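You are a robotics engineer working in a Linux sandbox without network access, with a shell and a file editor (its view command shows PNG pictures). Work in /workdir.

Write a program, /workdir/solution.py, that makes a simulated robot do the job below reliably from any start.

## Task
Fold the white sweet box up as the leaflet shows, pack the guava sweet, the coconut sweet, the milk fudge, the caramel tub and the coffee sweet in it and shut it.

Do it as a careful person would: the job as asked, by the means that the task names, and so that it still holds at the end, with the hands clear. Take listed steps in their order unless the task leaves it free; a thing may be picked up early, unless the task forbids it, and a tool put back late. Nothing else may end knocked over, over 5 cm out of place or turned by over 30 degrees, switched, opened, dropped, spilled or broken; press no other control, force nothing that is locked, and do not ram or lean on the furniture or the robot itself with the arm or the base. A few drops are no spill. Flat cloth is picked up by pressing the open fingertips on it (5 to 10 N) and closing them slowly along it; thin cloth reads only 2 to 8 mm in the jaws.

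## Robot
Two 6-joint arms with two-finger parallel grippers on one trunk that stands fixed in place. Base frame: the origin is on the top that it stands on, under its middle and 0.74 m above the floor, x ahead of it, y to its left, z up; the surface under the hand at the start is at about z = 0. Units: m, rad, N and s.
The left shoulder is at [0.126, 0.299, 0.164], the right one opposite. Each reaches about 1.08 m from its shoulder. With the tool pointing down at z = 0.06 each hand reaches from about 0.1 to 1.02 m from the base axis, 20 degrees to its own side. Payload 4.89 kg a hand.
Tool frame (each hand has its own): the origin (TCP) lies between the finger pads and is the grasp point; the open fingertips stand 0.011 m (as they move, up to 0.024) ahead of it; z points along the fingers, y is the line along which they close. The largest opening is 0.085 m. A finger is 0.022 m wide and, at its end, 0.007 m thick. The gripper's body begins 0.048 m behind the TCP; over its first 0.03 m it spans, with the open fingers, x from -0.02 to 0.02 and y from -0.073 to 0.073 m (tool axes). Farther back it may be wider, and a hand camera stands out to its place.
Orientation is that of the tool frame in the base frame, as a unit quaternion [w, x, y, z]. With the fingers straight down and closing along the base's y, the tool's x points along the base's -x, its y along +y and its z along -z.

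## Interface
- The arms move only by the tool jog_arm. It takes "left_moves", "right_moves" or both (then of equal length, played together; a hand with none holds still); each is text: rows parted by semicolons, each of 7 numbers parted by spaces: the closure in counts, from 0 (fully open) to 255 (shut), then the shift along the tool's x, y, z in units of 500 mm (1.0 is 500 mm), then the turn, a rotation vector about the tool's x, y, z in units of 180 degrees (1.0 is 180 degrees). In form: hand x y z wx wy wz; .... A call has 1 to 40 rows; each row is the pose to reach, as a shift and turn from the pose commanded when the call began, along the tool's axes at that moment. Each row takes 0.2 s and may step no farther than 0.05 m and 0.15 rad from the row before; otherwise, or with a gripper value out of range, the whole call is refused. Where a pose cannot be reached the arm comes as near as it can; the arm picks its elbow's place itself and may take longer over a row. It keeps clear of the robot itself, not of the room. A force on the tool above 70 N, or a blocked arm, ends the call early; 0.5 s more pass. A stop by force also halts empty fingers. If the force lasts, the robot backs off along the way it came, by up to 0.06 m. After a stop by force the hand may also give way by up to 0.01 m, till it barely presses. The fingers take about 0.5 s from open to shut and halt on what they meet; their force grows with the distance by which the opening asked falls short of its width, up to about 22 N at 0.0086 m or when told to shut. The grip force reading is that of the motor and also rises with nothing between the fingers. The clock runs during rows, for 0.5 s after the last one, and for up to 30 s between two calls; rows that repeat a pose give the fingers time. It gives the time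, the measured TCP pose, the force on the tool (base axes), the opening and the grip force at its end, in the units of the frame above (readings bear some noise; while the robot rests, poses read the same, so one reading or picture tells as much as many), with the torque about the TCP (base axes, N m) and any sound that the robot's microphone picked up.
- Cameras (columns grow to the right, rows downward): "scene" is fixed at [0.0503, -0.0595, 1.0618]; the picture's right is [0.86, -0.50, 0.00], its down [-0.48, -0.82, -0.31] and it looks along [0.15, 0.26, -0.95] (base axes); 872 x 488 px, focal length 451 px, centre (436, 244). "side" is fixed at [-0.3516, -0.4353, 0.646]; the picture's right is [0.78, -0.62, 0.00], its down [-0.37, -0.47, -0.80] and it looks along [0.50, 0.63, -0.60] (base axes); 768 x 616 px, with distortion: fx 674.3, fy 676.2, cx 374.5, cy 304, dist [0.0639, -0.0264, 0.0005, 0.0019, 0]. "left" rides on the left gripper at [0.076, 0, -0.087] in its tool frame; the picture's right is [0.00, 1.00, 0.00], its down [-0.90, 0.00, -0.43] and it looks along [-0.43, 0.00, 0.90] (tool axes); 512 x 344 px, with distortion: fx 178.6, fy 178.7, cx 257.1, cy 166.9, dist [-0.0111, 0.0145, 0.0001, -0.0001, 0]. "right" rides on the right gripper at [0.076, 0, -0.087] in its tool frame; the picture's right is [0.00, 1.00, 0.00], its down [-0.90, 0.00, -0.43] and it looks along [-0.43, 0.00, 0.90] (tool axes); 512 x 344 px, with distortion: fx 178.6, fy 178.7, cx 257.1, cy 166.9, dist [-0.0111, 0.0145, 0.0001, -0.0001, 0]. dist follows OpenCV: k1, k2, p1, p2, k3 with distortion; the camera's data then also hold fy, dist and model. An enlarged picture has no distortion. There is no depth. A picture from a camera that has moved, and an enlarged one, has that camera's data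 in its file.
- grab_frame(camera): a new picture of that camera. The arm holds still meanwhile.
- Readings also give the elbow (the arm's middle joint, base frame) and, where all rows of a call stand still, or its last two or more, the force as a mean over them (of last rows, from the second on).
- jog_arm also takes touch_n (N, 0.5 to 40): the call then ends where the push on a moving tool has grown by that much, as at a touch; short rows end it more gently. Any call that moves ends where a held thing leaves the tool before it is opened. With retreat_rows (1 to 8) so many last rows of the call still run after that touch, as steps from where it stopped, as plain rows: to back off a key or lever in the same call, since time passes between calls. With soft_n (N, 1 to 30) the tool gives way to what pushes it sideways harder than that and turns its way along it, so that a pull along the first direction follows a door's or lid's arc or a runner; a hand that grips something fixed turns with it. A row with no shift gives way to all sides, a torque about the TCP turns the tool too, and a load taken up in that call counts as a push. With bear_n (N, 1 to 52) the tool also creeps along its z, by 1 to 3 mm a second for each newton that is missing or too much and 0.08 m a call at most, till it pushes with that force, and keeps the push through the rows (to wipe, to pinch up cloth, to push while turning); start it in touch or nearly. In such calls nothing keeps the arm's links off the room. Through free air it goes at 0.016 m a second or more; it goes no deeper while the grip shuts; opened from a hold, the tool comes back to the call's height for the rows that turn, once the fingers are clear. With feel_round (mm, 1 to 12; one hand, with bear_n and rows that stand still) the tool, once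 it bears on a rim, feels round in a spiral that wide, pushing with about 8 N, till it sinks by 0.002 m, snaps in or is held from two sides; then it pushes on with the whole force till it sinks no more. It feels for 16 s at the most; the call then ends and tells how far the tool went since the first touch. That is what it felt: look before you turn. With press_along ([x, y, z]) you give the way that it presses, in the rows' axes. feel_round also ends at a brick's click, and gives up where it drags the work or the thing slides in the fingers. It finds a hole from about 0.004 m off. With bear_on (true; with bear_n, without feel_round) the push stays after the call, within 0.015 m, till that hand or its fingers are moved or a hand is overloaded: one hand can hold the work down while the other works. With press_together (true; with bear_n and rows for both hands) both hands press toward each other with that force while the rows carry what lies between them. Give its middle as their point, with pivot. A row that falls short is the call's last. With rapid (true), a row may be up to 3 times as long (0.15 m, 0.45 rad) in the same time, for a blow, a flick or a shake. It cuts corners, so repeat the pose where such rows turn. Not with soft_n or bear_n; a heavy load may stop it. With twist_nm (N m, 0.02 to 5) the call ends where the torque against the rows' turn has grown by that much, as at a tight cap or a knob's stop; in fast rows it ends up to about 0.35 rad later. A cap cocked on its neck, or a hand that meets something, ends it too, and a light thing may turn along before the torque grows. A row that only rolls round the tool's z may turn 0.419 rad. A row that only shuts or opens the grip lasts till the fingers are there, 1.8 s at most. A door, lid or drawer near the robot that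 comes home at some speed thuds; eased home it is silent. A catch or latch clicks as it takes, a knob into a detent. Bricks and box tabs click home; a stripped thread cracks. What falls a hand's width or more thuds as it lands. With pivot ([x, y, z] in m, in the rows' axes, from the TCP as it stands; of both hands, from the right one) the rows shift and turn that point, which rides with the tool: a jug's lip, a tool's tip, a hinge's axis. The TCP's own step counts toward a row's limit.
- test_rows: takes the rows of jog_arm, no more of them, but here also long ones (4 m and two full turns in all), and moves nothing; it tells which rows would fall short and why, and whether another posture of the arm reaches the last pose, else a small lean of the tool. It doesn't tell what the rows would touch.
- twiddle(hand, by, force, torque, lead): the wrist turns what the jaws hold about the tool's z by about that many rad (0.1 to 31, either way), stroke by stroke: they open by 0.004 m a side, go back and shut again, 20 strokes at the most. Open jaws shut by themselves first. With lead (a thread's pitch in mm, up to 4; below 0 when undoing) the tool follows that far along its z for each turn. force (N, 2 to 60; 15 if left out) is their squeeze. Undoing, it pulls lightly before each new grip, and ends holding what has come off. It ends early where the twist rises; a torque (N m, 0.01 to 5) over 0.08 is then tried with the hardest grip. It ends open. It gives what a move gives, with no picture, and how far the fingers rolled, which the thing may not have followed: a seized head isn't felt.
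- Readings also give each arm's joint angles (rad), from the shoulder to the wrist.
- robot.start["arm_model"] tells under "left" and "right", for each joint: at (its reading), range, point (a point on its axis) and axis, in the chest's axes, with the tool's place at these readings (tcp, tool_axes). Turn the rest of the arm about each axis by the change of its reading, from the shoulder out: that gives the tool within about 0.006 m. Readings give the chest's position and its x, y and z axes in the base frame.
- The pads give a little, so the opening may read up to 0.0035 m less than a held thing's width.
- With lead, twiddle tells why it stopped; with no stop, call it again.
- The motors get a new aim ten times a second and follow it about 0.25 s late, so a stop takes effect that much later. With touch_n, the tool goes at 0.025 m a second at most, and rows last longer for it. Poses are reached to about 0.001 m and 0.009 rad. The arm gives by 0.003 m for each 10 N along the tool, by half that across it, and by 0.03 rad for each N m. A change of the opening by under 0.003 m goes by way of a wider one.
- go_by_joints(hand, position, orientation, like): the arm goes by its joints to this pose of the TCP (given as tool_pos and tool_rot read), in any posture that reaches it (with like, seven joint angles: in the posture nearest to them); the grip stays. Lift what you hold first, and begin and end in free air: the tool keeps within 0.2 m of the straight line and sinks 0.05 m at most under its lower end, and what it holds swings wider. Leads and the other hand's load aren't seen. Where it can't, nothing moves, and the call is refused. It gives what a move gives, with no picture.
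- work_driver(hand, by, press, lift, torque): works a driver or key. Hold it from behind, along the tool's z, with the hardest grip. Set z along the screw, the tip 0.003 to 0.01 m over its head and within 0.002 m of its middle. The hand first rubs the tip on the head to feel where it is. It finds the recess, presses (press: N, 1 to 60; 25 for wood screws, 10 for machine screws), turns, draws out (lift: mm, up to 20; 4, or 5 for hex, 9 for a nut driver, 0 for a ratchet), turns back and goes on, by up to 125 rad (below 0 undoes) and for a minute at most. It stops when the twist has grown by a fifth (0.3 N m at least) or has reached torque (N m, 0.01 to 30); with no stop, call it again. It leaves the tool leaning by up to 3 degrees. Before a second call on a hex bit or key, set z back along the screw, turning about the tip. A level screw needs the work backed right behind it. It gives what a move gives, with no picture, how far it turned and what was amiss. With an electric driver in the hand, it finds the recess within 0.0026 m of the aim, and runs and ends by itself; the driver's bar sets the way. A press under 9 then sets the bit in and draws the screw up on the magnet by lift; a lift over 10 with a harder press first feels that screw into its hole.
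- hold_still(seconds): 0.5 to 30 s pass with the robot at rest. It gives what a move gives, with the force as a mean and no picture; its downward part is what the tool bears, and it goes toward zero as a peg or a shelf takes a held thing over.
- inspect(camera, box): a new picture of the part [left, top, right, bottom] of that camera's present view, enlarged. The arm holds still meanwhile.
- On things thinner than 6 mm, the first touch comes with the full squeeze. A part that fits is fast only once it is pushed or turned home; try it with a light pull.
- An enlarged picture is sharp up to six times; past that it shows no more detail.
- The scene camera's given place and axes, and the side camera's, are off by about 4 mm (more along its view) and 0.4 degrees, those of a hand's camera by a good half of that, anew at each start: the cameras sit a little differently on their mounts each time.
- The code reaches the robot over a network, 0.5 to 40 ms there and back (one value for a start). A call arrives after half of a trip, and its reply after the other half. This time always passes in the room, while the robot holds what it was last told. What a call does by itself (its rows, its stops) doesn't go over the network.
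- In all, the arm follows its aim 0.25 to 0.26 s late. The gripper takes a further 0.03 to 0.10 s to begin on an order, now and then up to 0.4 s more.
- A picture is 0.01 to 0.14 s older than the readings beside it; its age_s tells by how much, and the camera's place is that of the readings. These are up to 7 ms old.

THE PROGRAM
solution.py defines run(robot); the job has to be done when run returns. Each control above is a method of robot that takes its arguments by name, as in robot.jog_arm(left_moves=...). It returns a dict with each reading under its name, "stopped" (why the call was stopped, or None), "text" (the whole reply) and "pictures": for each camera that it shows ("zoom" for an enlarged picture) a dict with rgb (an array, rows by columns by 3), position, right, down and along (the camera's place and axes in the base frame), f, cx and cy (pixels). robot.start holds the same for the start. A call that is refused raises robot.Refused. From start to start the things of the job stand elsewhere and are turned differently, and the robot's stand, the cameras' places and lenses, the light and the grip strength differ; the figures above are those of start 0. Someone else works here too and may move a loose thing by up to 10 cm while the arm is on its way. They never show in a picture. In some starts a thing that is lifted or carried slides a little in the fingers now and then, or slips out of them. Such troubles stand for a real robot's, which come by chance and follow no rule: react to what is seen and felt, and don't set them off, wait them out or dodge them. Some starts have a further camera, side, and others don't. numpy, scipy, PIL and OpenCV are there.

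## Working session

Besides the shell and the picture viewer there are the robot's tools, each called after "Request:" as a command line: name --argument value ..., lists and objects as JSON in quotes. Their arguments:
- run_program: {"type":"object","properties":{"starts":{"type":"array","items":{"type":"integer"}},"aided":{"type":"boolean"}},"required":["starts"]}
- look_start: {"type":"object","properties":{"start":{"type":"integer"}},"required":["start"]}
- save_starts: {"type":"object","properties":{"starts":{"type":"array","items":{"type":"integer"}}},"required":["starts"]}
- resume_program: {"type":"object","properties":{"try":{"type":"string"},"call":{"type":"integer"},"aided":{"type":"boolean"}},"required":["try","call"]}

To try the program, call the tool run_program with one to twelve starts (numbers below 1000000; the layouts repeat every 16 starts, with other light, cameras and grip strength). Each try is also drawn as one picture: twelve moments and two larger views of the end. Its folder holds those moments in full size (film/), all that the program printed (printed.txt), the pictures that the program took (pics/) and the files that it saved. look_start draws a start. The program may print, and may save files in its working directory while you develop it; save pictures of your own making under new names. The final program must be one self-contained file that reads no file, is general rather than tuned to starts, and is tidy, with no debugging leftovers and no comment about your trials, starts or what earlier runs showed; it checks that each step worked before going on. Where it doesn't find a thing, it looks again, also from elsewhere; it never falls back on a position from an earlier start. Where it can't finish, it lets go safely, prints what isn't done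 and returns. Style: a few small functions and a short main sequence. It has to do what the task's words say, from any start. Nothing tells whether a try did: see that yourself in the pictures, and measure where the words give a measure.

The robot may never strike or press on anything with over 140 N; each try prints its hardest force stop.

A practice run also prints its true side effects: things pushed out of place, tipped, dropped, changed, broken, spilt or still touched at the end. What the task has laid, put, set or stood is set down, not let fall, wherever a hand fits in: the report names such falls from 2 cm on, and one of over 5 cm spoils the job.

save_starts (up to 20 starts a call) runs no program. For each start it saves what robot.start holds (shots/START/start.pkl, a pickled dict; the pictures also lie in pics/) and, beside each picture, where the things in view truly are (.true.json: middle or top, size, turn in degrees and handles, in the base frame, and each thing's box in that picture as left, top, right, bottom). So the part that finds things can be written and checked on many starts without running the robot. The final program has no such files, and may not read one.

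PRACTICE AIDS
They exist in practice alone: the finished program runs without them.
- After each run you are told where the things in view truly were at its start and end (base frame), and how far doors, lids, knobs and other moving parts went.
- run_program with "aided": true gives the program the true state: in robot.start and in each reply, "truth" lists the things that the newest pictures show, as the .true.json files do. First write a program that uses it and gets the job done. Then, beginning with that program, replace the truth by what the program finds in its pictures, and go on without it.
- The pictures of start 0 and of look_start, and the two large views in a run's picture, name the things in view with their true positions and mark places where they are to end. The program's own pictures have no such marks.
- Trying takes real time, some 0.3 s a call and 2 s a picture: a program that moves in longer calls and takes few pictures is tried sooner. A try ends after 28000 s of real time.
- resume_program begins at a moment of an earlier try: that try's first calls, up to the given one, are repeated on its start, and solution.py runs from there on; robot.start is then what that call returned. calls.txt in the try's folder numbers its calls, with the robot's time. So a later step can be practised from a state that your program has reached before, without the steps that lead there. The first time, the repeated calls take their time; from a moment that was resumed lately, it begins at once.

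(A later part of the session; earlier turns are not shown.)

```bash
cd /workdir && ls dev runs && cat dev/lib0.py
```

```text
dev:
e1.py
e10.py
e11.py
e12.py
e13.py
e14.py
e15.py
e16.py
e2.py
e3.py
e4.py
e5.py
e6.py
e7.py
e8.py
e9.py
k1.py
kin.py
lib0.py
mock.py
o1.py
o2.py
o20.py
o21.py
o22.py
o23.py
o24.py
o2h.py
o3.py
o4.py
o5.py
o6.py
o7.py
o8.py
o9.py
opt.py
p1.py
replay.py
stops.py
tools.py

runs:
002_start14
003_start14
004_start12
005_start12
006_start12
007_start12
008_start12
009_start13
010_start12
011_start12
012_start12
013_start12
014_start12
015_start12
016_start12
017_start12
018_start12
018_start13
018_start15
019_start12
020_start12
021_start12
022_start12
023_start12
024_start12
025_start12
026_start12
import numpy as np, cv2, time
from PIL import Image
from scipy.spatial.transform import Rotation as Rot
np.set_printoptions(precision=4, suppress=True, linewidth=200)

def qmat(q): return Rot.from_quat([q[1], q[2], q[3], q[0]]).as_matrix()
def mquat(R):
    x, y, z, w = Rot.from_matrix(R).as_quat(); return [float(w), float(x), float(y), float(z)]
def rx(d): return Rot.from_euler('x', d, degrees=True).as_matrix()
def ry(d): return Rot.from_euler('y', d, degrees=True).as_matrix()
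def rz(d): return Rot.from_euler('z', d, degrees=True).as_matrix()
DOWN = np.diag([-1., 1., -1.])
def unit(v): v = np.asarray(v, float); return v / np.linalg.norm(v)

class Bot:
    def __init__(s, robot):
        s.r = robot; s.last = robot.start; s.cmd = {}; s.grip = {}
        for h in ('left', 'right'):
            s.sync(h); s.grip[h] = int(np.clip(round((0.085 - s.last[h + '_grip_width']) / 0.085 * 255), 0, 255))
        if s.last['time'] > 0:
            import glob, json
            for f in sorted(glob.glob('/workdir/runs/*/states.txt'))[::-1]:
                m = [r for r in map(json.loads, open(f)) if 'cmd' in r and abs(r['time'] - s.last['time']) < 0.06 and all(np.abs(np.array(r[h + '_tool_pos']) - s.last[h + '_tool_pos']).max() < 5e-4 for h in s.cmd)]
                if m:
                    s.cmd = {h: (np.array(v[0]), np.array(v[1])) for h, v in m[0]['cmd'].items()}; s.grip = m[0]['grip']; log('restored', f); break
    def pose(s, h): return np.array(s.last[h + '_tool_pos']), qmat(s.last[h + '_tool_rot'])
    def sync(s, h): s.cmd[h] = s.pose(h)
    def force(s, h): return np.array(s.last[h + '_contact_force'])
    def rows(s, h, path):
        p0, R0 = s.cmd[h]; out = []
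        for p, R, g in path:
            d = R0.T @ (p - p0) / 0.5; w = Rot.from_matrix(R0.T @ R).as_rotvec() / np.pi
            out.append(f"{int(g)} " + " ".join(f"{v:.6f}" for v in np.r_[d, w]))
        return ";".join(out)
    def path(s, h, way, step=0.04, turn=0.13):
        p0, R0 = s.cmd[h]; g = s.grip[h]; out = []
        for w in way:
            p = p0 if w[0] is None else np.asarray(w[0], float); R = R0 if len(w) < 2 or w[1] is None else w[1]
            if len(w) > 2 and w[2] is not None: g = w[2]
            rv = Rot.from_matrix(R0.T @ R).as_rotvec()
            n = max(1, int(np.ceil(max(np.linalg.norm(p - p0) / step, np.linalg.norm(rv) / turn) - 1e-6)))
            for i in range(1, n + 1): out.append((p0 + (p - p0) * i / n, R0 @ Rot.from_rotvec(rv * i / n).as_matrix(), g))
            p0, R0 = p, R
        return out
    def play(s, paths, **kw):
        n = max(len(p) for p in paths.values())
        paths = {h: p + [p[-1]] * (n - len(p)) for h, p in paths.items()}
        for i in range(0, n, 40):
            s.last = s.r.jog_arm(**{h + '_moves': s.rows(h, p[i:i + 40]) for h, p in paths.items()}, **kw)
            for h, p in paths.items():
                e = p[i:i + 40][-1]; s.cmd[h] = e[:2]; s.grip[h] = e[2]
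                err = np.linalg.norm(s.pose(h)[0] - e[0])
                if s.last['stopped'] or err > 0.012 or 'bear_n' in kw or 'soft_n' in kw: s.sync(h)
                if err > 0.004 and np.linalg.norm(s.force(h)) < 3 and not s.last['stopped'] and not kw: log('  SHORT', h, round(err, 4), s.extra())
            if s.last['stopped']:
                for h in s.cmd: s.sync(h)
            keep(dict(s.last, cmd=s.cmd, grip=s.grip))
            if s.last['stopped']: break
        return s.last
    def go(s, h, *way, step=0.04, turn=0.13, **kw):
        return s.play({h: s.path(h, way, step, turn)}, **kw)
    def extra(s):
        keys = ('time', 'left_', 'right_', 'chest', 'left joints', 'right joints', 'head')
        return ' | '.join(l for l in s.last['text'].split('\n') if not l.startswith(keys) and 'stops so far' not in l)
    def say(s, tag, h):
        L = s.last
        log(f"[{L['time']:.1f}] {tag} {h[0]}: p={np.array(L[h+'_tool_pos'])} F={s.force(h)} w={L[h+'_grip_width']} gf={L[h+'_gripper_force']} {'STOP ' if L['stopped'] else ''}{s.extra().replace('stopped in ','')[:60]} || {truth_line(L)}")
    def test(s, h, *way):
        return s.r.test_rows(**{h + '_moves': s.rows(h, [(np.asarray(w[0], float), w[1], s.grip[h]) for w in way])})

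def project(cam, P):
    P = np.asarray(P, float) - cam['position']
    z = P @ cam['along']; x = P @ cam['right'] / z; y = P @ cam['down'] / z
    if 'dist' in cam:
        k1, k2, p1, p2, k3 = cam['dist']; r2 = x * x + y * y; k = 1 + k1 * r2 + k2 * r2 ** 2 + k3 * r2 ** 3
        x, y = x * k + 2 * p1 * x * y + p2 * (r2 + 2 * x * x), y * k + p1 * (r2 + 2 * y * y) + 2 * p2 * x * y
    return np.stack([cam['cx'] + cam['f'] * x, cam['cy'] + cam.get('fy', cam['f']) * y], -1)

def zoom_on(robot, name, cam, P):
    uv = project(cam, P); lo = uv.min(0); hi = uv.max(0); H, W = cam['rgb'].shape[:2]
    return robot.inspect(camera=name, box=[int(max(lo[0], 0)), int(max(lo[1], 0)), int(min(hi[0] + 1, W)), int(min(hi[1] + 1, H))])

def truth_line(r):
    out = []
    for t in r.get('truth') or []:
        n = t['name']
        if n == 'white sweet box': out.append(f"BOX {[round(v*1000) for v in t['centre']]} {t['yaw']:.0f} t{t['tilt']}")
        elif 'now' in t and abs(t['now'])>0.7: out.append(f"{''.join(w[0] for w in n[16:].split())}={t['now']:.0f}")
    return '; '.join(out)
def thing(r, n): return next((t for t in r.get('truth') or [] if t['name'] == n), None)

def tip(w): return 0.0105 + np.sqrt(0.0575 ** 2 - (w / 2 - 0.0057) ** 2) - 0.044
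def counts(w): return int(np.clip(round(255 * (1 - w / 0.085)), 0, 255))
Z = np.array([0, 0, 1.])
def box_of(r):
    t = thing(r, 'white sweet box'); c = np.array(t['centre']); c[2] = 0; return c, rz(t['yaw'])
def crease_tool(u, phi, sgn):
    """tool axes: closing along u rolled up by phi degrees; tool y = sgn*u"""
    a = np.radians(phi); e = u * np.cos(a) + Z * np.sin(a); z = -Z * np.cos(a) + u * np.sin(a)
    y = sgn * e; return np.column_stack([np.cross(y, z), y, z]), e, z

def log(*a):
    with open('log.txt','a') as f: print(*a,file=f)

def blade(u, lean=0, side=0, mode='x'):
    v = np.cross(Z, u); x = {'x': -u, 'X': u, 'y': v, 'Y': -v}[mode]; R = np.column_stack([x, np.cross(-Z, x), -Z])
    return Rot.from_rotvec(u * np.radians(side)).as_matrix() @ Rot.from_rotvec(-v * np.radians(lean)).as_matrix() @ R
def both(b, L, R, step=0.04, turn=0.13, **kw):
    return b.play({'left': b.path('left', L, step, turn), 'right': b.path('right', R, step, turn)}, **kw)
def say2(b, tag):
    L = b.last; f = lambda h: f"{np.round(np.array(L[h+'_tool_pos'])*1000,1)} F{np.round(b.force(h),1)}"
    log(f"[{L['time']:.1f}] {tag} L{f('left')} R{f('right')} {'STOP ' if L['stopped'] else ''}{b.extra()[:70]} | {truth_line(L)}")

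def keep(r):
    import json
    with open('states.txt', 'a') as f: print(json.dumps({k: v for k, v in r.items() if k not in ('pictures', 'text')}, default=lambda a: np.asarray(a).tolist()), file=f)
```

```bash
cd /workdir && cat dev/p1.py && echo ------- && cat dev/e16.py && cat last.sh
```

```text
OTHER={'left':'right','right':'left'}
YAW={'left':-90,'right':90}
SIDE={'left':-1,'right':1}
class Frame:
    """origin in m, yaw in degrees; points are given in mm"""
    def __init__(s,x,y,yaw): s.c=np.array([x,y,0.]); s.yaw=yaw; s.B=rz(yaw)
    def P(s,*p): return s.c+s.B@np.array(p,float)*0.001
    def inv(s,P): return s.B.T@(np.asarray(P)-s.c)*1000
    def sub(s,x,y,yaw): return Frame(*s.P(x,y,0)[:2],s.yaw+yaw)
    def tool(s,x,y,z,yaw=0,lx=0,ly=0,w=0,g=None):
        R=s.B@Rot.from_rotvec(np.radians([-ly,lx,0])).as_matrix()@rz(yaw)@DOWN
        drop=0.011*abs(R[2,0])+0.0042*abs(R[2,1])
        return s.P(x,y,z)+Z*drop-R[:,2]*tip(w/1000),R,counts(w/1000) if g is None else g
WORLD=Frame(0,0,0)
def see(b):
    t=thing(b.last,'white sweet box'); return Frame(*t['centre'][:2],(t['yaw']-180+180)%360-180)
def tipof(b,h):
    p,R=b.pose(h); return p+R[:,2]*tip(b.last[h+'_grip_width'])
def wait_pose(h,box): return WORLD.tool(-190,200,120,-90,-10) if h=='left' else WORLD.tool(215,130,130,90,5)
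HOLD={'left':(-35,12,-25,-25,0),'right':(30,-25,160,24,-10)}
def hold(b,h,box,spec=None,depth=6.5):
    x,y,yaw,lx,ly=spec or HOLD[h]; F=Frame(*box.P(x,y,0)[:2],0); T=lambda z:F.tool(0,0,z,yaw,lx,ly)
    p,R,g=T(3); d=R[:,2]/-R[2,2]*[0.75,0.75,1]*0.001
    b.go(h,T(85),T(10),T(7),T(5),T(3),(p+2*d,),(p+4*d,),(p+(3+depth)*d,),(None,)); b.say('hold',h)
def rise(b,h,z=0.085):
    b.go(h,(b.cmd[h][0]+Z*z,))
def aside(b,h,box,z=0.085):
    b.go(h,(b.cmd[h][0]+Z*z,),wait_pose(h,box))
def lift_edge(b,h,F,L,yaw,side,top=60):
    """F: origin on the hinge, x outward. returns the frame corrected by touch"""
    T=lambda r,z,lean=-3:F.tool(r+4.6,0,z,yaw,lean,side)
    b.go(h,T(L+7,70),T(L+7,8),T(L+7,5),T(L+7,3),T(L+7,1),T(L+7,-0.3),(None,)); z=-0.3
    for i in range(4):
        if b.force(h)[2]>1.2: break
        z-=0.6; b.go(h,T(L+7,z),(None,),(None,))
    b.say('down',h)
    r=L-2
    for i in range(6):
        b.go(h,T(r,z),(None,),(None,),step=0.003); f=(F.B.T@b.force(h))[0]
        if f>8: break
        r-=(12-f)/4
    b.say('edge',h); cmd=r
    r=F.inv(tipof(b,h))[0]-4.6; log('edge at',round(r-L,1),'cmd',round(cmd-L,1),'f',round(f,1),'z',z)
    F=F.sub(r-L,0,0)
    b.go(h,*[T(L*np.cos(t)-3,L*np.sin(t)*0.97+z) for t in np.radians([0,2,5,9,14,20,27,33])],(None,)); b.say('first',h)
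    b.go(h,T(L+4,L*0.4),T(L+4,1.5),T(L-1,1.5),step=0.015); b.say('again',h)
    b.go(h,*[T(L*np.cos(t)-3,L*(np.sin(t)-0.2)+1.5) for t in np.radians([12,16,22,30,40,50,top])],(None,)); b.say('second',h)
    return F
def fold_wall(b,h,box,y,side,lean,angle=150):
    sx=SIDE[h]; F=box.sub(sx*91.5,y,0 if sx>0 else 180)
    F2=lift_edge(b,h,F,49,90,side*sx); shift=F2.c-F.c
    a=np.radians(angle); T=lambda r,z,lean:F2.tool(r+4.6,0,z,90,lean,side*sx)
    b.go(h,T(-15,33,lean),T(-35,24,lean),T(-41,14,lean),T(-43,9,lean),T(-43,6,lean),(None,),(None,),(None,),step=0.012); b.say('over',h)
    b.go(h,T(-35,24,lean),T(-12,34,lean),T(12,36,lean),T(12,75,lean),step=0.02); b.say('set',h)
    return Frame(*(box.c+shift)[:2],box.yaw)
def fold_ear(b,h,box,sy,ly,lx,gap=8):
    sx=SIDE[h]
    T=lambda u,v,w,z=9,k=0:box.tool(sx*(91.5-u+w/2),sy*(81+v),z,YAW[h],sx*lx*k,ly,w)
    b.go(h,T(-56,38,8,75,1),(None,),T(-56,38,8,k=1))
    b.go(h,T(-32,44,8,k=1),T(-8,46,20,k=1),T(14,42,38,k=1),T(34,26,60,k=1),T(33,8,60,k=.6),step=0.012); b.say('s2',h)
    b.go(h,T(31,-10,58,k=.2),T(26,-27,52),(None,),step=0.012); b.say('swept',h)
    b.go(h,T(gap-3+10,-27,gap+20),T(gap-3+3,-27,gap+6),T(gap-3,-27,gap),(None,),(None,),(None,)); b.say('pinched',h)
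    b.go(h,T(22,-25,44),T(26,0,52),T(26,0,52,75),step=0.015); b.say('ear',h)
class Grasp:
    def __init__(s,b,h,box,y,ly,lean):
        s.b,s.h,s.box,s.lean,s.y,s.ly=b,h,box,lean,y,ly
        b.go(h,s.T(box,85,40),(None,),s.T(box,22,40),s.T(box,22,20),s.T(box,22,8),s.T(box,22,3,255),(None,),(None,)); b.say('pinch',h)
    def T(s,F,r,w,g=None,lean=None,out=0):
        lean=s.lean if lean is None else lean; sx=SIDE[s.h]; a=np.radians(lean)
        p,R,g=F.tool(0,0,0,YAW[s.h],0,s.ly,w,g); Q=F.B@ry(sx*lean)@F.B.T
        return F.P(sx*(91.5+out),s.y,1.5)+Q@(p-F.c+Z*r/1000),Q@R,g
    def carry(s,*targets,lean=None):
        way=[]; box=s.box
        for t in targets:
            n=1+int(abs(t.yaw-box.yaw)/6)
            way+=[Frame(*(box.c+(t.c-box.c)*k/n)[:2],box.yaw+(t.yaw-box.yaw)*k/n) for k in range(1,n+1)]; box=t
        lean=s.lean if lean is None else lean
        s.b.go(s.h,*[s.T(F,22,3,255,l) for F,l in zip(way,np.linspace(s.lean,lean,len(way)+1)[1:])],(None,),step=0.015); s.b.say('carried',s.h); s.box=box; s.lean=lean
        return box
    def release(s):
        o=10-s.lean/2; s.b.go(s.h,s.T(s.box,22,12),s.T(s.box,22,44,out=o),(None,),s.T(s.box,85,44,out=o)); s.b.say('left it',s.h)
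def drag(b):
    for i in range(5):
        box=see(b); goal=np.array([min(box.c[0],0.03),0.19+0.0012*box.yaw,0]); d=goal-box.c
        if np.linalg.norm(d)<0.008: return box
        hold(b,'right',box,depth=1)
        b.go('right',(b.cmd['right'][0]+d/0.8,),(None,),step=0.012); b.say('drag','right')
        rise(b,'right',0.02)
def stage1(b):
    b.go('left',WORLD.tool(330,270,250,0),WORLD.tool(100,150,220,-30),WORLD.tool(-100,170,170,-60),wait_pose('left',0))
    b.go('right',wait_pose('right',0))
    box=drag(b)
    hold(b,'right',box); box=fold_wall(b,'left',box,27,-13,8); aside(b,'right',box)
    g=Grasp(b,'left',box,-18,-10,8); box=g.carry(Frame(0.03,0.192,0)); g.release()
    hold(b,'left',box); box=fold_wall(b,'right',box,-45,0,3)
    return box
def stage2(b,box):
    b.go('left',(b.cmd['left'][0]-b.cmd['left'][1][:,2]*0.005,)); fold_ear(b,'right',box,-1,0,12)
    aside(b,'left',box); g=Grasp(b,'right',box,35,8,20)
    fold_ear(b,'left',box,-1,3,15)
    box=g.carry(Frame(0.03,0.153,0))
    fold_ear(b,'left',box,1,-10,15)
    b.go('left',wait_pose('left',0),WORLD.tool(-250,330,150,-90,-10))
    box=g.carry(Frame(0.02,0.195,-15),Frame(0,0.195,-45),Frame(0.01,0.195,-70),Frame(0.03,0.205,-90),lean=3)
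    g.release(); b.go('right',WORLD.tool(200,100,100,0))
    hold(b,'left',box,HOLDB)
    fold_ear(b,'right',box,1,10,10)
    return box
HOLDB=(-10,-66,-88,-37,0)
def front(b,box):
    h='right'; F=box.sub(12,84,90); L=104
    T=lambda r,z,roll=0,bias=-5,y=0:F.tool(r+5.4,y,z,90+bias,-2,roll)
    b.go(h,T(L+7,70),(None,),T(L+7,8),T(L+7,5),T(L+7,3),T(L+7,1),T(L+7,-0.3),(None,)); z=-0.3
    for i in range(4):
        if b.force(h)[2]>1.2: break
        z-=0.6; b.go(h,T(L+7,z),(None,),(None,))
    r=L-1
    for i in range(8):
        b.go(h,T(r,z),(None,),(None,),step=0.003); f=(F.B.T@b.force(h))[0]
        if f>6: break
        r-=(9-f)/3
    e=F.inv(tipof(b,h))[0]-5.4; log('edge at',round(e-L,1),'cmd',round(r-L,1),'f',round(f,1),'z',z)
    F=F.sub(e-L,0,0); r-=e-L
    b.go(h,T(r,z+1,10),T(r,z+2,20),T(r-0.5,z+3,30),(None,),(None,)); b.say('rolled',h)
    for ts in ((8,12,16),(20,25,30),(36,42,48),(54,60,66)):
        way=[]
        for t in ts:
            a=np.radians(t); c=a+np.radians(min(t,22))
            way.append(T(r-L+51*np.cos(a)+53*np.cos(c)+1.5*np.sin(c),z+51*np.sin(a)+53*np.sin(c)-11,30,0))
        b.go(h,*way,(None,),step=0.008); b.say(f'up{t}',h)
    return F
def roll_over(b,F):
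    h='right'
    def T(r,z,w=0,lean=0,g=None):
        R=F.B@ry(lean)@rz(90)@DOWN
        return F.P(r,0,z)+F.B@ry(lean)@[w/2000,0,0]-R[:,2]*tip(w/1000),R,counts(w/1000) if g is None else g
    b.go(h,T(10,86),T(-11,84,0,8),T(-27,77,0,12),(None,),step=0.01); b.say('up',h)
    b.go(h,*[T(-27,77,w,12-w/10) for w in range(6,49,6)],(None,)); b.say('open',h)
    for r,z,w,lean in ((-33,68.7,48,7),(-36.5,56,48,6),(-35.6,43.4,42,4),(-30.5,32,35,2),(-22.3,23.4,26,0),(-12.6,18.3,15,0)):
        b.go(h,T(r,z,w,lean),(None,),step=0.006); b.say(f'at{r}',h)
        if b.last['stopped'] or b.force(h)[2]>22: return
    b.go(h,T(-7,17,9,0,255),(None,),(None,),(None,)); b.say('squeeze',h)
    b.go(h,T(-18,17,30),(None,),(None,),(None,)); b.say('open',h)
    b.go(h,T(-18,75,30),T(40,120,30)); b.say('up',h)
-------
def run(robot):
    b=Bot(robot); box=stage1(b); box=stage2(b,box); F=front(b,box); roll_over(b,F); robot.grab_frame(camera='right')
#!/bin/bash
# last.sh [n runs] [width] [grep]
cd /workdir; date; for d in $(ls -d runs/*/ | tail -${1:-1}); do echo $d; grep -E "${3:-.}" $d/log.txt | sed -E 's/ +/ /g; s/\[ /[/g' | cut -c1-${2:-200}; done
```

Request:
run_program --starts '[12]' --aided true

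```text
start 12: the program ran to its end; ended at 158 s after 74 calls; force stops 0; side effects: sweet box is still touched; sweet box inner is still touched; picture: runs/027_start12/film.png
truly, at the start (base frame, m): white sweet box middle [0.085, 0.176, 0.002], turned -179.0 degrees; guava sweet middle [0.299, 0.297, 0.018], turned -86.0 degrees; white sweet box inside top [0.085, 0.175, 0.003], turned -179.0 degrees; coconut sweet middle [0.299, 0.207, 0.018], turned -90.0 degrees; milk fudge middle [0.298, 0.117, 0.018], turned -96.0 degrees; caramel tub middle [0.298, 0.027, 0.018], turned -90.0 degrees; coffee sweet middle [0.298, -0.063, 0.018], turned -87.0 degrees; sweet box leaflet middle [0.513, 0.045, 0.133], turned -73.0 degrees; yellow face cloth middle [0.356, 0.613, 0.02], its own corners [[0.258, 0.627, 0.003], [0.335, 0.555, 0.003], [0.529, 0.632, 0.003], [0.325, 0.723, 0.005]], 34% lying open; sweets board middle [0.298, 0.117, 0.005], turned -90.0 degrees; white sweet box left front ear middle [0.2, 0.288, 0.002], turned to -0.0 degrees (shut 90.0, open 0.0); white sweet box left back ear middle [0.203, 0.07, 0.002], turned to 0.0 degrees (shut 90.0, open 0.0); white sweet box left lid wing middle [0.195, -0.037, 0.002], turned to 0.0 degrees (shut 90.0, open 0.0)
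truly, at the end (base frame, m): white sweet box middle [0.034, 0.202, 0.001], turned 90.0 degrees; guava sweet middle [0.299, 0.297, 0.018], turned -86.0 degrees; white sweet box inside top [0.032, 0.202, 0.003], turned 90.0 degrees; coconut sweet middle [0.299, 0.207, 0.018], turned -90.0 degrees; milk fudge middle [0.298, 0.117, 0.018], turned -96.0 degrees; caramel tub middle [0.298, 0.027, 0.018], turned -90.0 degrees; coffee sweet middle [0.298, -0.063, 0.018], turned -87.0 degrees; white sweet box wall top middle [0.113, 0.203, 0.051], turned to 76.5 degrees (shut 90.0, open 0.0); white sweet box inner wall middle [0.087, 0.202, 0.046], turned to 26.0 degrees (shut 90.0, open 0.0); white sweet box back wall middle [-0.075, 0.202, 0.002], turned to 0.2 degrees (shut 90.0, open 0.0); white sweet box front wall middle [0.117, 0.203, 0.026], turned to 91.2 degrees (shut 90.0, open 0.0); white sweet box right back ear middle [-0.046, 0.265, 0.025], turned to 91.8 degrees (shut 90.0, open 0.0); white sweet box left front ear middle [0.103, 0.139, 0.025], turned to 113.3 degrees (shut 90.0, open 0.0); white sweet box left back ear middle [-0.045, 0.138, 0.025], turned to 93.2 degrees (shut 90.0, open 0.0); white sweet box right front ear middle [0.103, 0.266, 0.025], turned to 113.0 degrees (shut 90.0, open 0.0); white sweet box right side middle [0.033, 0.293, 0.026], turned to 91.7 degrees (shut 90.0, open 0.0)
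truly, parts that move: white sweet box left front ear turns from 90 (shut) to 0 (open) degrees: -0 at the start, -77.5 to 172 on the way, 113.3 at the end; white sweet box left back ear turns from 90 (shut) to 0 (open) degrees: 0 at the start, -77.5 to 172 on the way, 93.2 at the end; white sweet box left lid wing turns from 90 (shut) to 0 (open) degrees: 0 at the start, 0 to 0 on the way, 0 at the end; white sweet box right side turns from 90 (shut) to 0 (open) degrees: 0 at the start, 0 to 161.5 on the way, 91.7 at the end; white sweet box right front ear turns from 90 (shut) to 0 (open) degrees: -0 at the start, -78.8 to 172 on the way, 113 at the end; white sweet box right back ear turns from 90 (shut) to 0 (open) degrees: 0 at the start, -78.9 to 172 on the way, 91.8 at the end; white sweet box front wall turns from 90 (shut) to 0 (open) degrees: -0 at the start, -0 to 93.7 on the way, 91.2 at the end; white sweet box wall top turns from 90 (shut) to 0 (open) degrees: -0 at the start, -0 to 76.6 on the way, 76.5 at the end
```

```bash
cd /workdir && ./last.sh 1 230
```

```text
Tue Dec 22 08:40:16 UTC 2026
runs/027_start12/
[13.1] hold r: p=[0.1259 0.1478 0.029 ] F=[2.5 -3.7 10.9] w=0.0 gf=28.3 || BOX [85, 177, 2] -179 t0
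[15.0] drag r: p=[0.0577 0.1681 0.0289] F=[4.2 -1.7 9.2] w=0.0 gf=28.8 || BOX [37, 194, 2] -178 t0
[18.5] hold r: p=[0.078 0.1666 0.0285] F=[1. -9.2 25. ] w=0.0 gf=28.8 || BOX [37, 194, 2] -178 t0
[25.7] down l: p=[-0.1148 0.2105 0.0232] F=[1.6 0.2 -1. ] w=0.0 gf=30.8 || BOX [37, 194, 2] -178 t0
[28.4] edge l: p=[-0.1072 0.211 0.0235] F=[-11.3 1.2 0.2] w=0.0 gf=31.5 || BOX [38, 195, 2] -178 t0
edge at -0.2 cmd -4.0 f 11.3 z -2.7
[30.7] first l: p=[-0.0985 0.2124 0.0491] F=[-11.7 2.8 1.7] w=0.0 gf=31.6 || BOX [39, 196, 2] -178 t0; rs=32
[32.3] again l: p=[-0.1072 0.2117 0.0282] F=[0.2 0.2 0.6] w=0.0 gf=31.9 || BOX [39, 196, 2] -178 t0; rs=7
[34.4] second l: p=[-0.0833 0.2132 0.0624] F=[-14.9 5.7 13.5] w=0.0 gf=31.1 || BOX [40, 196, 1] -179 t0; rs=56
[37.2] over l: p=[-0.0234 0.2135 0.0385] F=[-15. 7.5 26.7] w=0.0 gf=28.3 || BOX [40, 196, 1] -179 t0; rs=162; rfe=-79; rbe=-79
[39.3] set l: p=[-0.0761 0.2121 0.1004] F=[0.3 0.9 -0.1] w=0.0 gf=31.1 || BOX [40, 196, 2] -179 t0; rs=84; rfe=-38; rbe=-38
[45.8] pinch l: p=[-0.0604 0.1683 0.0484] F=[0.7 -0.3 -0.4] w=0.0029 gf=33.4 || BOX [37, 196, 2] -178 t0; rs=82; rbe=-38; rfe=-38
[46.8] carried l: p=[-0.0683 0.1707 0.0482] F=[-0.1 0.1 -0.4] w=0.0029 gf=33.6 || BOX [30, 196, 2] -180 t0; rs=82; rbe=-38; rfe=-38
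[48.9] left it l: p=[-0.0827 0.1703 0.1071] F=[0.7 0.5 -0.8] w=0.0443 gf=0.0 || BOX [30, 195, 2] -180 t0; rs=82; rbe=-38; rfe=-38
[53.3] hold l: p=[-0.0138 0.2034 0.0282] F=[-8.8 7. 26.4] w=0.0002 gf=29.3 || BOX [30, 195, 2] -180 t0; rs=82; rfe=-38; rbe=-38
[56.8] down r: p=[0.1817 0.1473 0.0241] F=[-0.9 -1.2 1.9] w=0.0 gf=31.3 || BOX [30, 195, 2] -180 t0; rs=82; rfe=-38; rbe=-38
[58.3] edge r: p=[0.175 0.1478 0.0241] F=[8.9 0. 4.4] w=0.0 gf=31.3 || BOX [30, 195, 2] -180 t0; rs=82; rfe=-38; rbe=-38
edge at 1.3 cmd -2 f 8.9 z -0.8999999999999999
[60.7] first r: p=[0.1671 0.1466 0.0485] F=[9.8 -1.1 0.2] w=0.0 gf=31.4 || BOX [30, 194, 2] 180 t0; rs=82; ls=30; rfe=-38; rbe=-38
[62.2] again r: p=[0.1798 0.1466 0.0269] F=[14. -4. 3.] w=0.0 gf=31.2 || BOX [30, 194, 2] 180 t0; rs=82; ls=9; rfe=-38; rbe=-38
[64.4] second r: p=[0.1519 0.1466 0.0634] F=[11.3 -8.9 15.3] w=0.0 gf=31.1 || BOX [29, 194, 1] 180 t0; rs=82; ls=64; rfe=-38; rbe=-38
[67.1] over r: p=[0.0889 0.1482 0.0381] F=[5.4 -3.1 20. ] w=0.0 gf=31.4 || BOX [29, 194, 1] 180 t0; lbe=-78; rs=82; ls=161; rfe=-38; rbe=-38; lfe=-78
[69.1] set r: p=[0.1415 0.147 0.0996] F=[0.4 -0.2 0.4] w=0.0 gf=31.1 || BOX [30, 194, 2] 180 t0; rs=82; ls=82; lbe=-36; rfe=-38; rbe=-38
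[74.3] s2 r: p=[0.1224 0.1038 0.0286] F=[-1.1 0. 0.2] w=0.06 gf=0.1 || BOX [30, 194, 2] 180 t0; lbe=96; rs=82; ls=83; rfe=-38; rbe=-38
[75.9] swept r: p=[0.1225 0.1382 0.0294] F=[0.3 0. -0.3] w=0.0518 gf=0.0 || BOX [30, 194, 2] 180 t0; lbe=147; rs=82; ls=82; rfe=-38; rbe=-38; lfe=-36
[78.0] pinched r: p=[0.1207 0.1379 0.0321] F=[-5.9 2.7 0.3] w=0.0081 gf=13.7 || BOX [31, 194, 2] 180 t0; lbe=172; rs=82; ls=89; rfe=-38; rbe=-38; lfe=-36
[80.2] ear r: p=[0.1234 0.1115 0.0941] F=[-0.4 -1.1 0.3] w=0.0523 gf=0.1 || BOX [31, 194, 2] 180 t0; rs=82; lbe=94; ls=82; rfe=-38; rbe=-38
[86.7] pinch r: p=[0.1395 0.2301 0.0477] F=[0.7 -1.7 4.5] w=0.0029 gf=33.8 || BOX [32, 194, 4] 180 t2; ls=70; lfe=-32; lbe=93; rs=82; bw=2; rfe=-38
[91.4] s2 l: p=[-0.0606 0.1042 0.0284] F=[-0.9 -0.6 0.4] w=0.0595 gf=0.0 || BOX [32, 195, 4] 179 t2; rbe=97; ls=70; lfe=-31; rs=85; bw=2; lbe=93
[92.9] swept l: p=[-0.0611 0.1408 0.0299] F=[-0.1 -0.2 -0.4] w=0.0521 gf=0.7 || BOX [32, 195, 4] 179 t2; rbe=146; ls=70; rs=83; lfe=-31; bw=2; lbe=93; rfe=-38
[95.0] pinched l: p=[-0.059 0.1397 0.0338] F=[2.8 0.6 -0.3] w=0.0081 gf=9.3 || BOX [31, 195, 4] 179 t2; rbe=172; ls=70; rs=89; lfe=-30; bw=2; lbe=93; rfe=-38
[97.1] ear l: p=[-0.0615 0.1139 0.0971] F=[-0.3 0.4 -0.1] w=0.0523 gf=0.1 || BOX [32, 195, 4] 179 t1; ls=70; rbe=93; lfe=-28; rs=79; lbe=93; bw=1
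[98.5] carried r: p=[0.1381 0.1897 0.046 ] F=[0.4 1.4 3.6] w=0.0029 gf=34.1 || BOX [31, 154, 3] 179 t1; ls=70; lfe=-22; rbe=92; rs=79; lbe=93; bw=1; rfe=-38
[103.4] s2 l: p=[-0.0618 0.2383 0.03 ] F=[0.5 -1. 0.6] w=0.0603 gf=0.2 || BOX [31, 153, 3] 179 t1; rfe=115; ls=70; lfe=-22; rs=92; lbe=93; rbe=92
[104.9] swept l: p=[-0.061 0.2034 0.0327] F=[-0.5 1. 0.1] w=0.0516 gf=0.6 || BOX [31, 153, 3] 179 t1; rfe=148; ls=70; rs=82; lfe=-22; lbe=93; rbe=92
[106.8] pinched l: p=[-0.0597 0.2033 0.0359] F=[2.7 0.4 -0.1] w=0.0087 gf=15.6 || BOX [29, 154, 4] 180 t1; rfe=172; ls=70; rs=89; lfe=-22; lbe=93; rbe=92
[108.9] ear l: p=[-0.0599 0.231 0.0966] F=[-0.1 -0.3 -0.4] w=0.0525 gf=0.1 || BOX [30, 154, 3] 179 t1; ls=70; rfe=93; lfe=-20; rs=77; lbe=93; rbe=92
[115.4] carried r: p=[0.0688 0.1097 0.0476] F=[-0.6 -0.4 1.1] w=0.0028 gf=33.8 || BOX [31, 203, 2] 90 t0; ls=87; lfe=-28; lbe=93; rfe=92
[117.2] left it r: p=[0.0687 0.0955 0.1087] F=[-0.4 -0.3 0.2] w=0.044 gf=0.0 || BOX [31, 204, 2] 90 t0; ls=83; lfe=-28; lbe=93; rfe=92
[122.3] hold l: p=[-0.0482 0.2148 0.0232] F=[-7.8 5.5 24.4] w=0.0001 gf=31.4 || BOX [33, 203, 1] 90 t0; rbe=92; lbe=93; lfe=-28; rs=77; l=-1; ls=83
[126.6] s2 r: p=[0.1216 0.1148 0.0305] F=[0.1 0.2 0. ] w=0.0601 gf=0.3 || BOX [34, 203, 1] 90 t0; lfe=102; rbe=92; lbe=93; ls=84; rs=77
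[128.1] swept r: p=[0.0877 0.1141 0.0317] F=[0.2 0.5 0.3] w=0.0521 gf=0.6 || BOX [34, 203, 1] 90 t0; lfe=145; ls=82; rbe=92; lbe=93; rs=77; l=-1
[130.1] pinched r: p=[0.0887 0.1141 0.0352] F=[-0.5 -1.6 -0.4] w=0.0086 gf=24.6 || BOX [34, 203, 1] 90 t0; lfe=172; ls=91; rbe=92; lbe=93; rs=77; l=-1
[132.2] ear r: p=[0.1141 0.1127 0.0975] F=[-0.2 0.7 -0.2] w=0.0525 gf=0.1 || BOX [34, 203, 1] 90 t0; rbe=92; lfe=92; lbe=93; ls=76; rs=77; l=-1
edge at 2.6 cmd -1 f 10.6 z -0.3
[140.5] rolled r: p=[0.2241 0.204 0.0291] F=[6.5 -1.3 0.1] w=0.0 gf=31.6 || BOX [33, 202, 1] 90 t0; iw=2; rbe=92; wt=2; lbe=93; fw=1; rs=77; rfe=92
[142.2] up16 r: p=[0.2156 0.2042 0.0581] F=[9.8 0.1 2.3] w=0.0 gf=31.6 || BOX [33, 202, 1] 90 t0; iw=13; rbe=92; wt=14; lbe=93; fw=7; rs=77; rfe=92; lfe=92
[144.2] up30 r: p=[0.1969 0.2046 0.0811] F=[4.2 0.6 1.3] w=0.0 gf=31.5 || BOX [33, 202, 1] 90 t0; iw=14; rbe=92; wt=35; lbe=93; fw=14; rs=77; rfe=92; lfe=92
[146.1] up48 r: p=[0.1723 0.2057 0.1019] F=[2.3 -1.5 0.9] w=0.0 gf=31.8 || BOX [33, 202, 1] 90 t0; iw=12; rbe=92; wt=38; lbe=93; fw=33; rfe=92; lfe=92; rs=77
[148.1] up66 r: p=[0.1423 0.2055 0.1148] F=[2.7 -0.5 2.8] w=0.0 gf=31.5 || BOX [33, 202, 1] 90 t0; iw=10; rbe=92; wt=36; lbe=93; fw=56; rfe=92; lfe=92; rs=77
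[150.6] up r: p=[0.0947 0.1924 0.1011] F=[1. -0.6 2.8] w=0.0 gf=30.8 || BOX [34, 202, 1] 90 t0; iw=10; wt=44; rbe=92; fw=88; lbe=93; lfe=98; rfe=97; rs=77
[153.0] open r: p=[0.1171 0.1934 0.0964] F=[1.1 0.3 1.9] w=0.0484 gf=0.1 || BOX [34, 202, 1] 90 t0; iw=8; wt=39; rbe=92; fw=93; lbe=93; lfe=102; rfe=103; rs=77
[154.1] at-33 r: p=[0.1111 0.1931 0.0887] F=[1.8 -0.9 4.1] w=0.0484 gf=0.3 || BOX [34, 202, 1] 90 t0; iw=12; wt=47; rbe=92; fw=94; lbe=93; lfe=107; rfe=107; rs=77
[155.5] at-36.5 r: p=[0.1069 0.1938 0.0777] F=[0.2 -2.2 9.7] w=0.0486 gf=2.0 || BOX [34, 202, 1] 90 t0; wt=62; iw=16; fw=93; rbe=92; lfe=114; lbe=93; rfe=114; rs=81
[156.6] at-35.6 r: p=[0.1034 0.1938 0.0704] F=[-2.6 -4.5 15.6] w=0.0434 gf=4.0 || BOX [34, 202, 1] 90 t0; wt=71; iw=23; fw=91; rbe=92; lfe=115; lbe=93; rfe=115; rs=88
[157.8] at-30.5 r: p=[0.1037 0.1941 0.0673] F=[-7.7 -5. 30.4] w=0.0374 gf=8.1 || BOX [34, 202, 1] 90 t0; wt=77; iw=26; fw=91; rbe=92; lfe=113; lbe=93; rfe=113; rs=92
```

View /workdir/runs/027_start12/film.png

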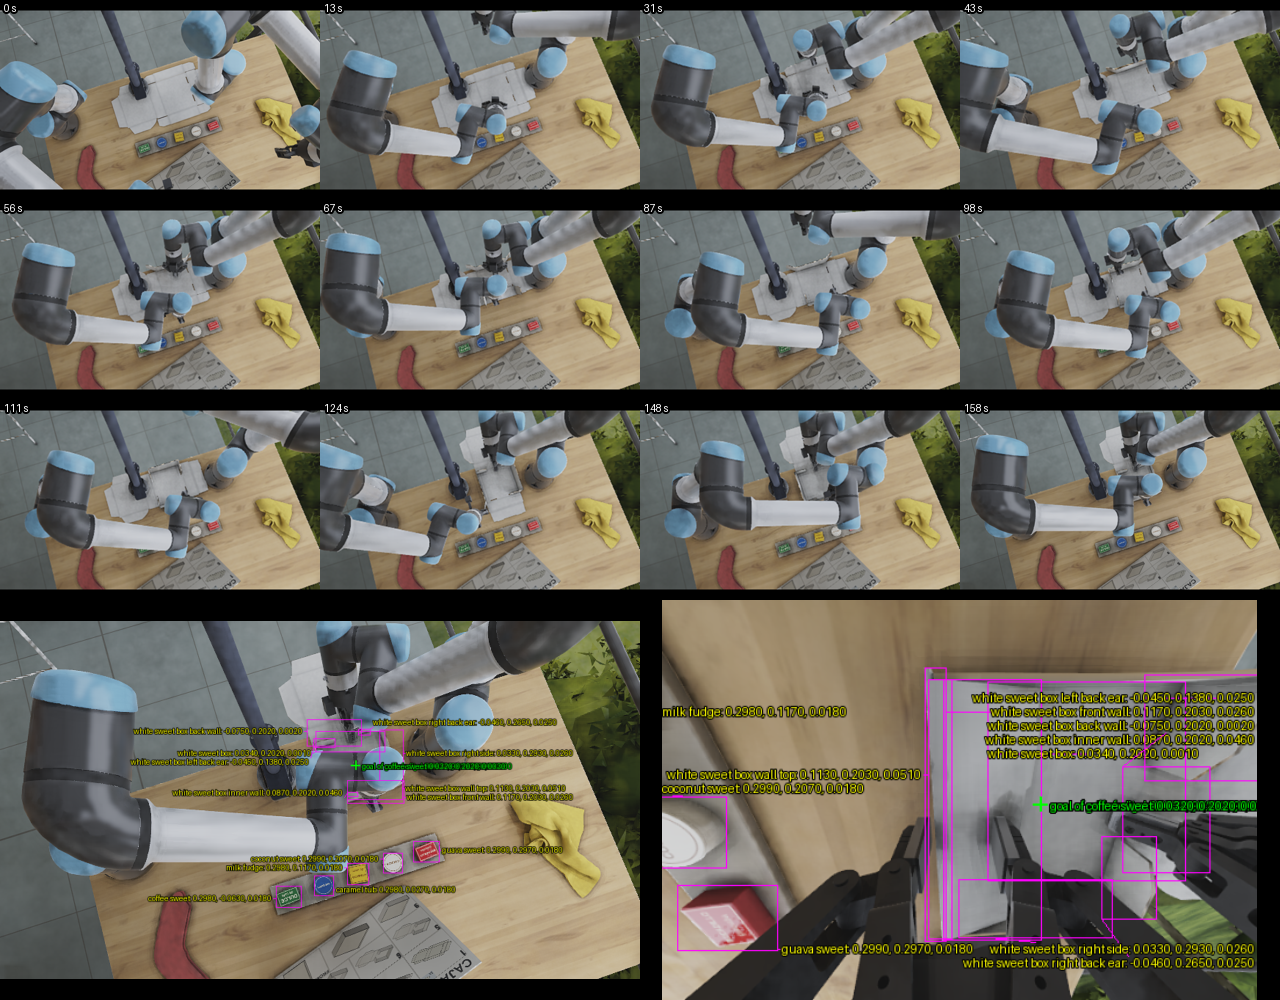

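```bash
cd /workdir && cat runs/027_start12/calls.txt | cut -c1-60 | head -80; cat dev/tools.py | head -60
```

```text
1 5.6 s jog_arm
2 8.7 s jog_arm
3 13.1 s jog_arm
4 15.0 s jog_arm
5 15.8 s jog_arm
6 18.5 s jog_arm
7 21.1 s jog_arm
8 22.2 s jog_arm
9 23.4 s jog_arm
10 24.5 s jog_arm
11 25.7 s jog_arm
12 27.2 s jog_arm
13 28.4 s jog_arm
14 30.7 s jog_arm
15 32.3 s jog_arm
16 34.4 s jog_arm
17 37.2 s jog_arm
18 39.3 s jog_arm
19 42.5 s jog_arm
20 45.8 s jog_arm
21 46.8 s jog_arm
22 48.9 s jog_arm
23 53.3 s jog_arm
24 55.6 s jog_arm
25 56.8 s jog_arm
26 58.3 s jog_arm
27 60.7 s jog_arm
28 62.2 s jog_arm
29 64.4 s jog_arm
30 67.1 s jog_arm
31 69.1 s jog_arm
32 69.8 s jog_arm
33 71.6 s jog_arm
34 74.3 s jog_arm
35 75.9 s jog_arm
36 78.0 s jog_arm
37 80.2 s jog_arm
38 83.1 s jog_arm
39 86.7 s jog_arm
40 88.6 s jog_arm
41 91.4 s jog_arm
42 92.9 s jog_arm
43 95.0 s jog_arm
44 97.1 s jog_arm
45 98.5 s jog_arm
46 100.6 s jog_arm
47 103.4 s jog_arm
48 104.9 s jog_arm
49 106.8 s jog_arm
50 108.9 s jog_arm
51 111.1 s jog_arm
52 115.4 s jog_arm
53 117.2 s jog_arm
54 118.5 s jog_arm
55 122.3 s jog_arm
56 123.8 s jog_arm
57 126.6 s jog_arm
58 128.1 s jog_arm
59 130.1 s jog_arm
60 132.2 s jog_arm
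61 136.8 s jog_arm
62 138.3 s jog_arm
63 140.5 s jog_arm
64 142.2 s jog_arm
65 144.2 s jog_arm
66 146.1 s jog_arm
67 148.1 s jog_arm
68 150.6 s jog_arm
69 153.0 s jog_arm
70 154.1 s jog_arm
71 155.5 s jog_arm
72 156.6 s jog_arm
73 157.8 s jog_arm
74 157.8 s grab_frame
import sys, json, glob, pickle
sys.path.insert(0,'/workdir/dev')
from lib0 import *
def load(path):
    c=json.load(open(path.replace('.png','.json')))
    for k in ('position','right','down','along','dist'):
        if k in c: c[k]=np.array(c[k],float)
    c['rgb']=np.array(Image.open(path).convert('RGB')); return c
def ortho(cam,c,B,xr,yr,res,z=0.003):
    xs=np.arange(xr[0],xr[1],res); ys=np.arange(yr[0],yr[1],res)
    X,Y=np.meshgrid(xs,ys); P=np.stack([X,Y,0*X],-1)@B.T+[c[0],c[1],z]
    uv=project(cam,P).astype(np.float32)
    return cv2.remap(cam['rgb'],uv[...,0]-0.5,uv[...,1]-0.5,cv2.INTER_CUBIC), (uv[...,0]>2)&(uv[...,1]>2)&(uv[...,0]<cam['rgb'].shape[1]-2)&(uv[...,1]<cam['rgb'].shape[0]-2)
def montage(files,out,cols=3,w=None):
    ims=[Image.open(f).convert('RGB') for f in files]
    if w: ims=[i.resize((w,int(i.size[1]*w/i.size[0])),Image.LANCZOS) for i in ims]
    W=max(i.size[0] for i in ims); H=max(i.size[1] for i in ims)
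    M=Image.new('RGB',(W*cols,H*((len(ims)+cols-1)//cols)))
    from PIL import ImageDraw
    for k,(i,f) in enumerate(zip(ims,files)):
        ImageDraw.Draw(i).text((3,3),f.split('/')[-1],fill=(255,0,0)); M.paste(i,((k%cols)*W,(k//cols)*H))
    M.save(out)
HALF=[(0,-188),(31,-188),(33,-191),(65,-191),(67,-188),(85,-188),(88,-140),(88,-135),(93,-135),(93,-84),(94.5,-84),(94.5,-142),(128,-142),(138.5,-122),(138.5,-81),(140.5,-81),(140.5,81),(138.5,81),(138.5,117),(128,136.5),(94.5,136.5),(94.5,84),(92,84),(92,133),(88,133),(88,140),(98,143),(112,158),(128.5,184),(128.5,268),(88,284),(88,291),(83,291),(71,332),(0,332)]
OUT=np.array(HALF+[(-x,y) for x,y in HALF[::-1]])/1000
def truths(i):
    T={}
    for f in glob.glob(f'/workdir/shots/{i}/pics/*.true.json'):
        for t in json.load(open(f))['things']: T[t['name']]=t
    return T
```

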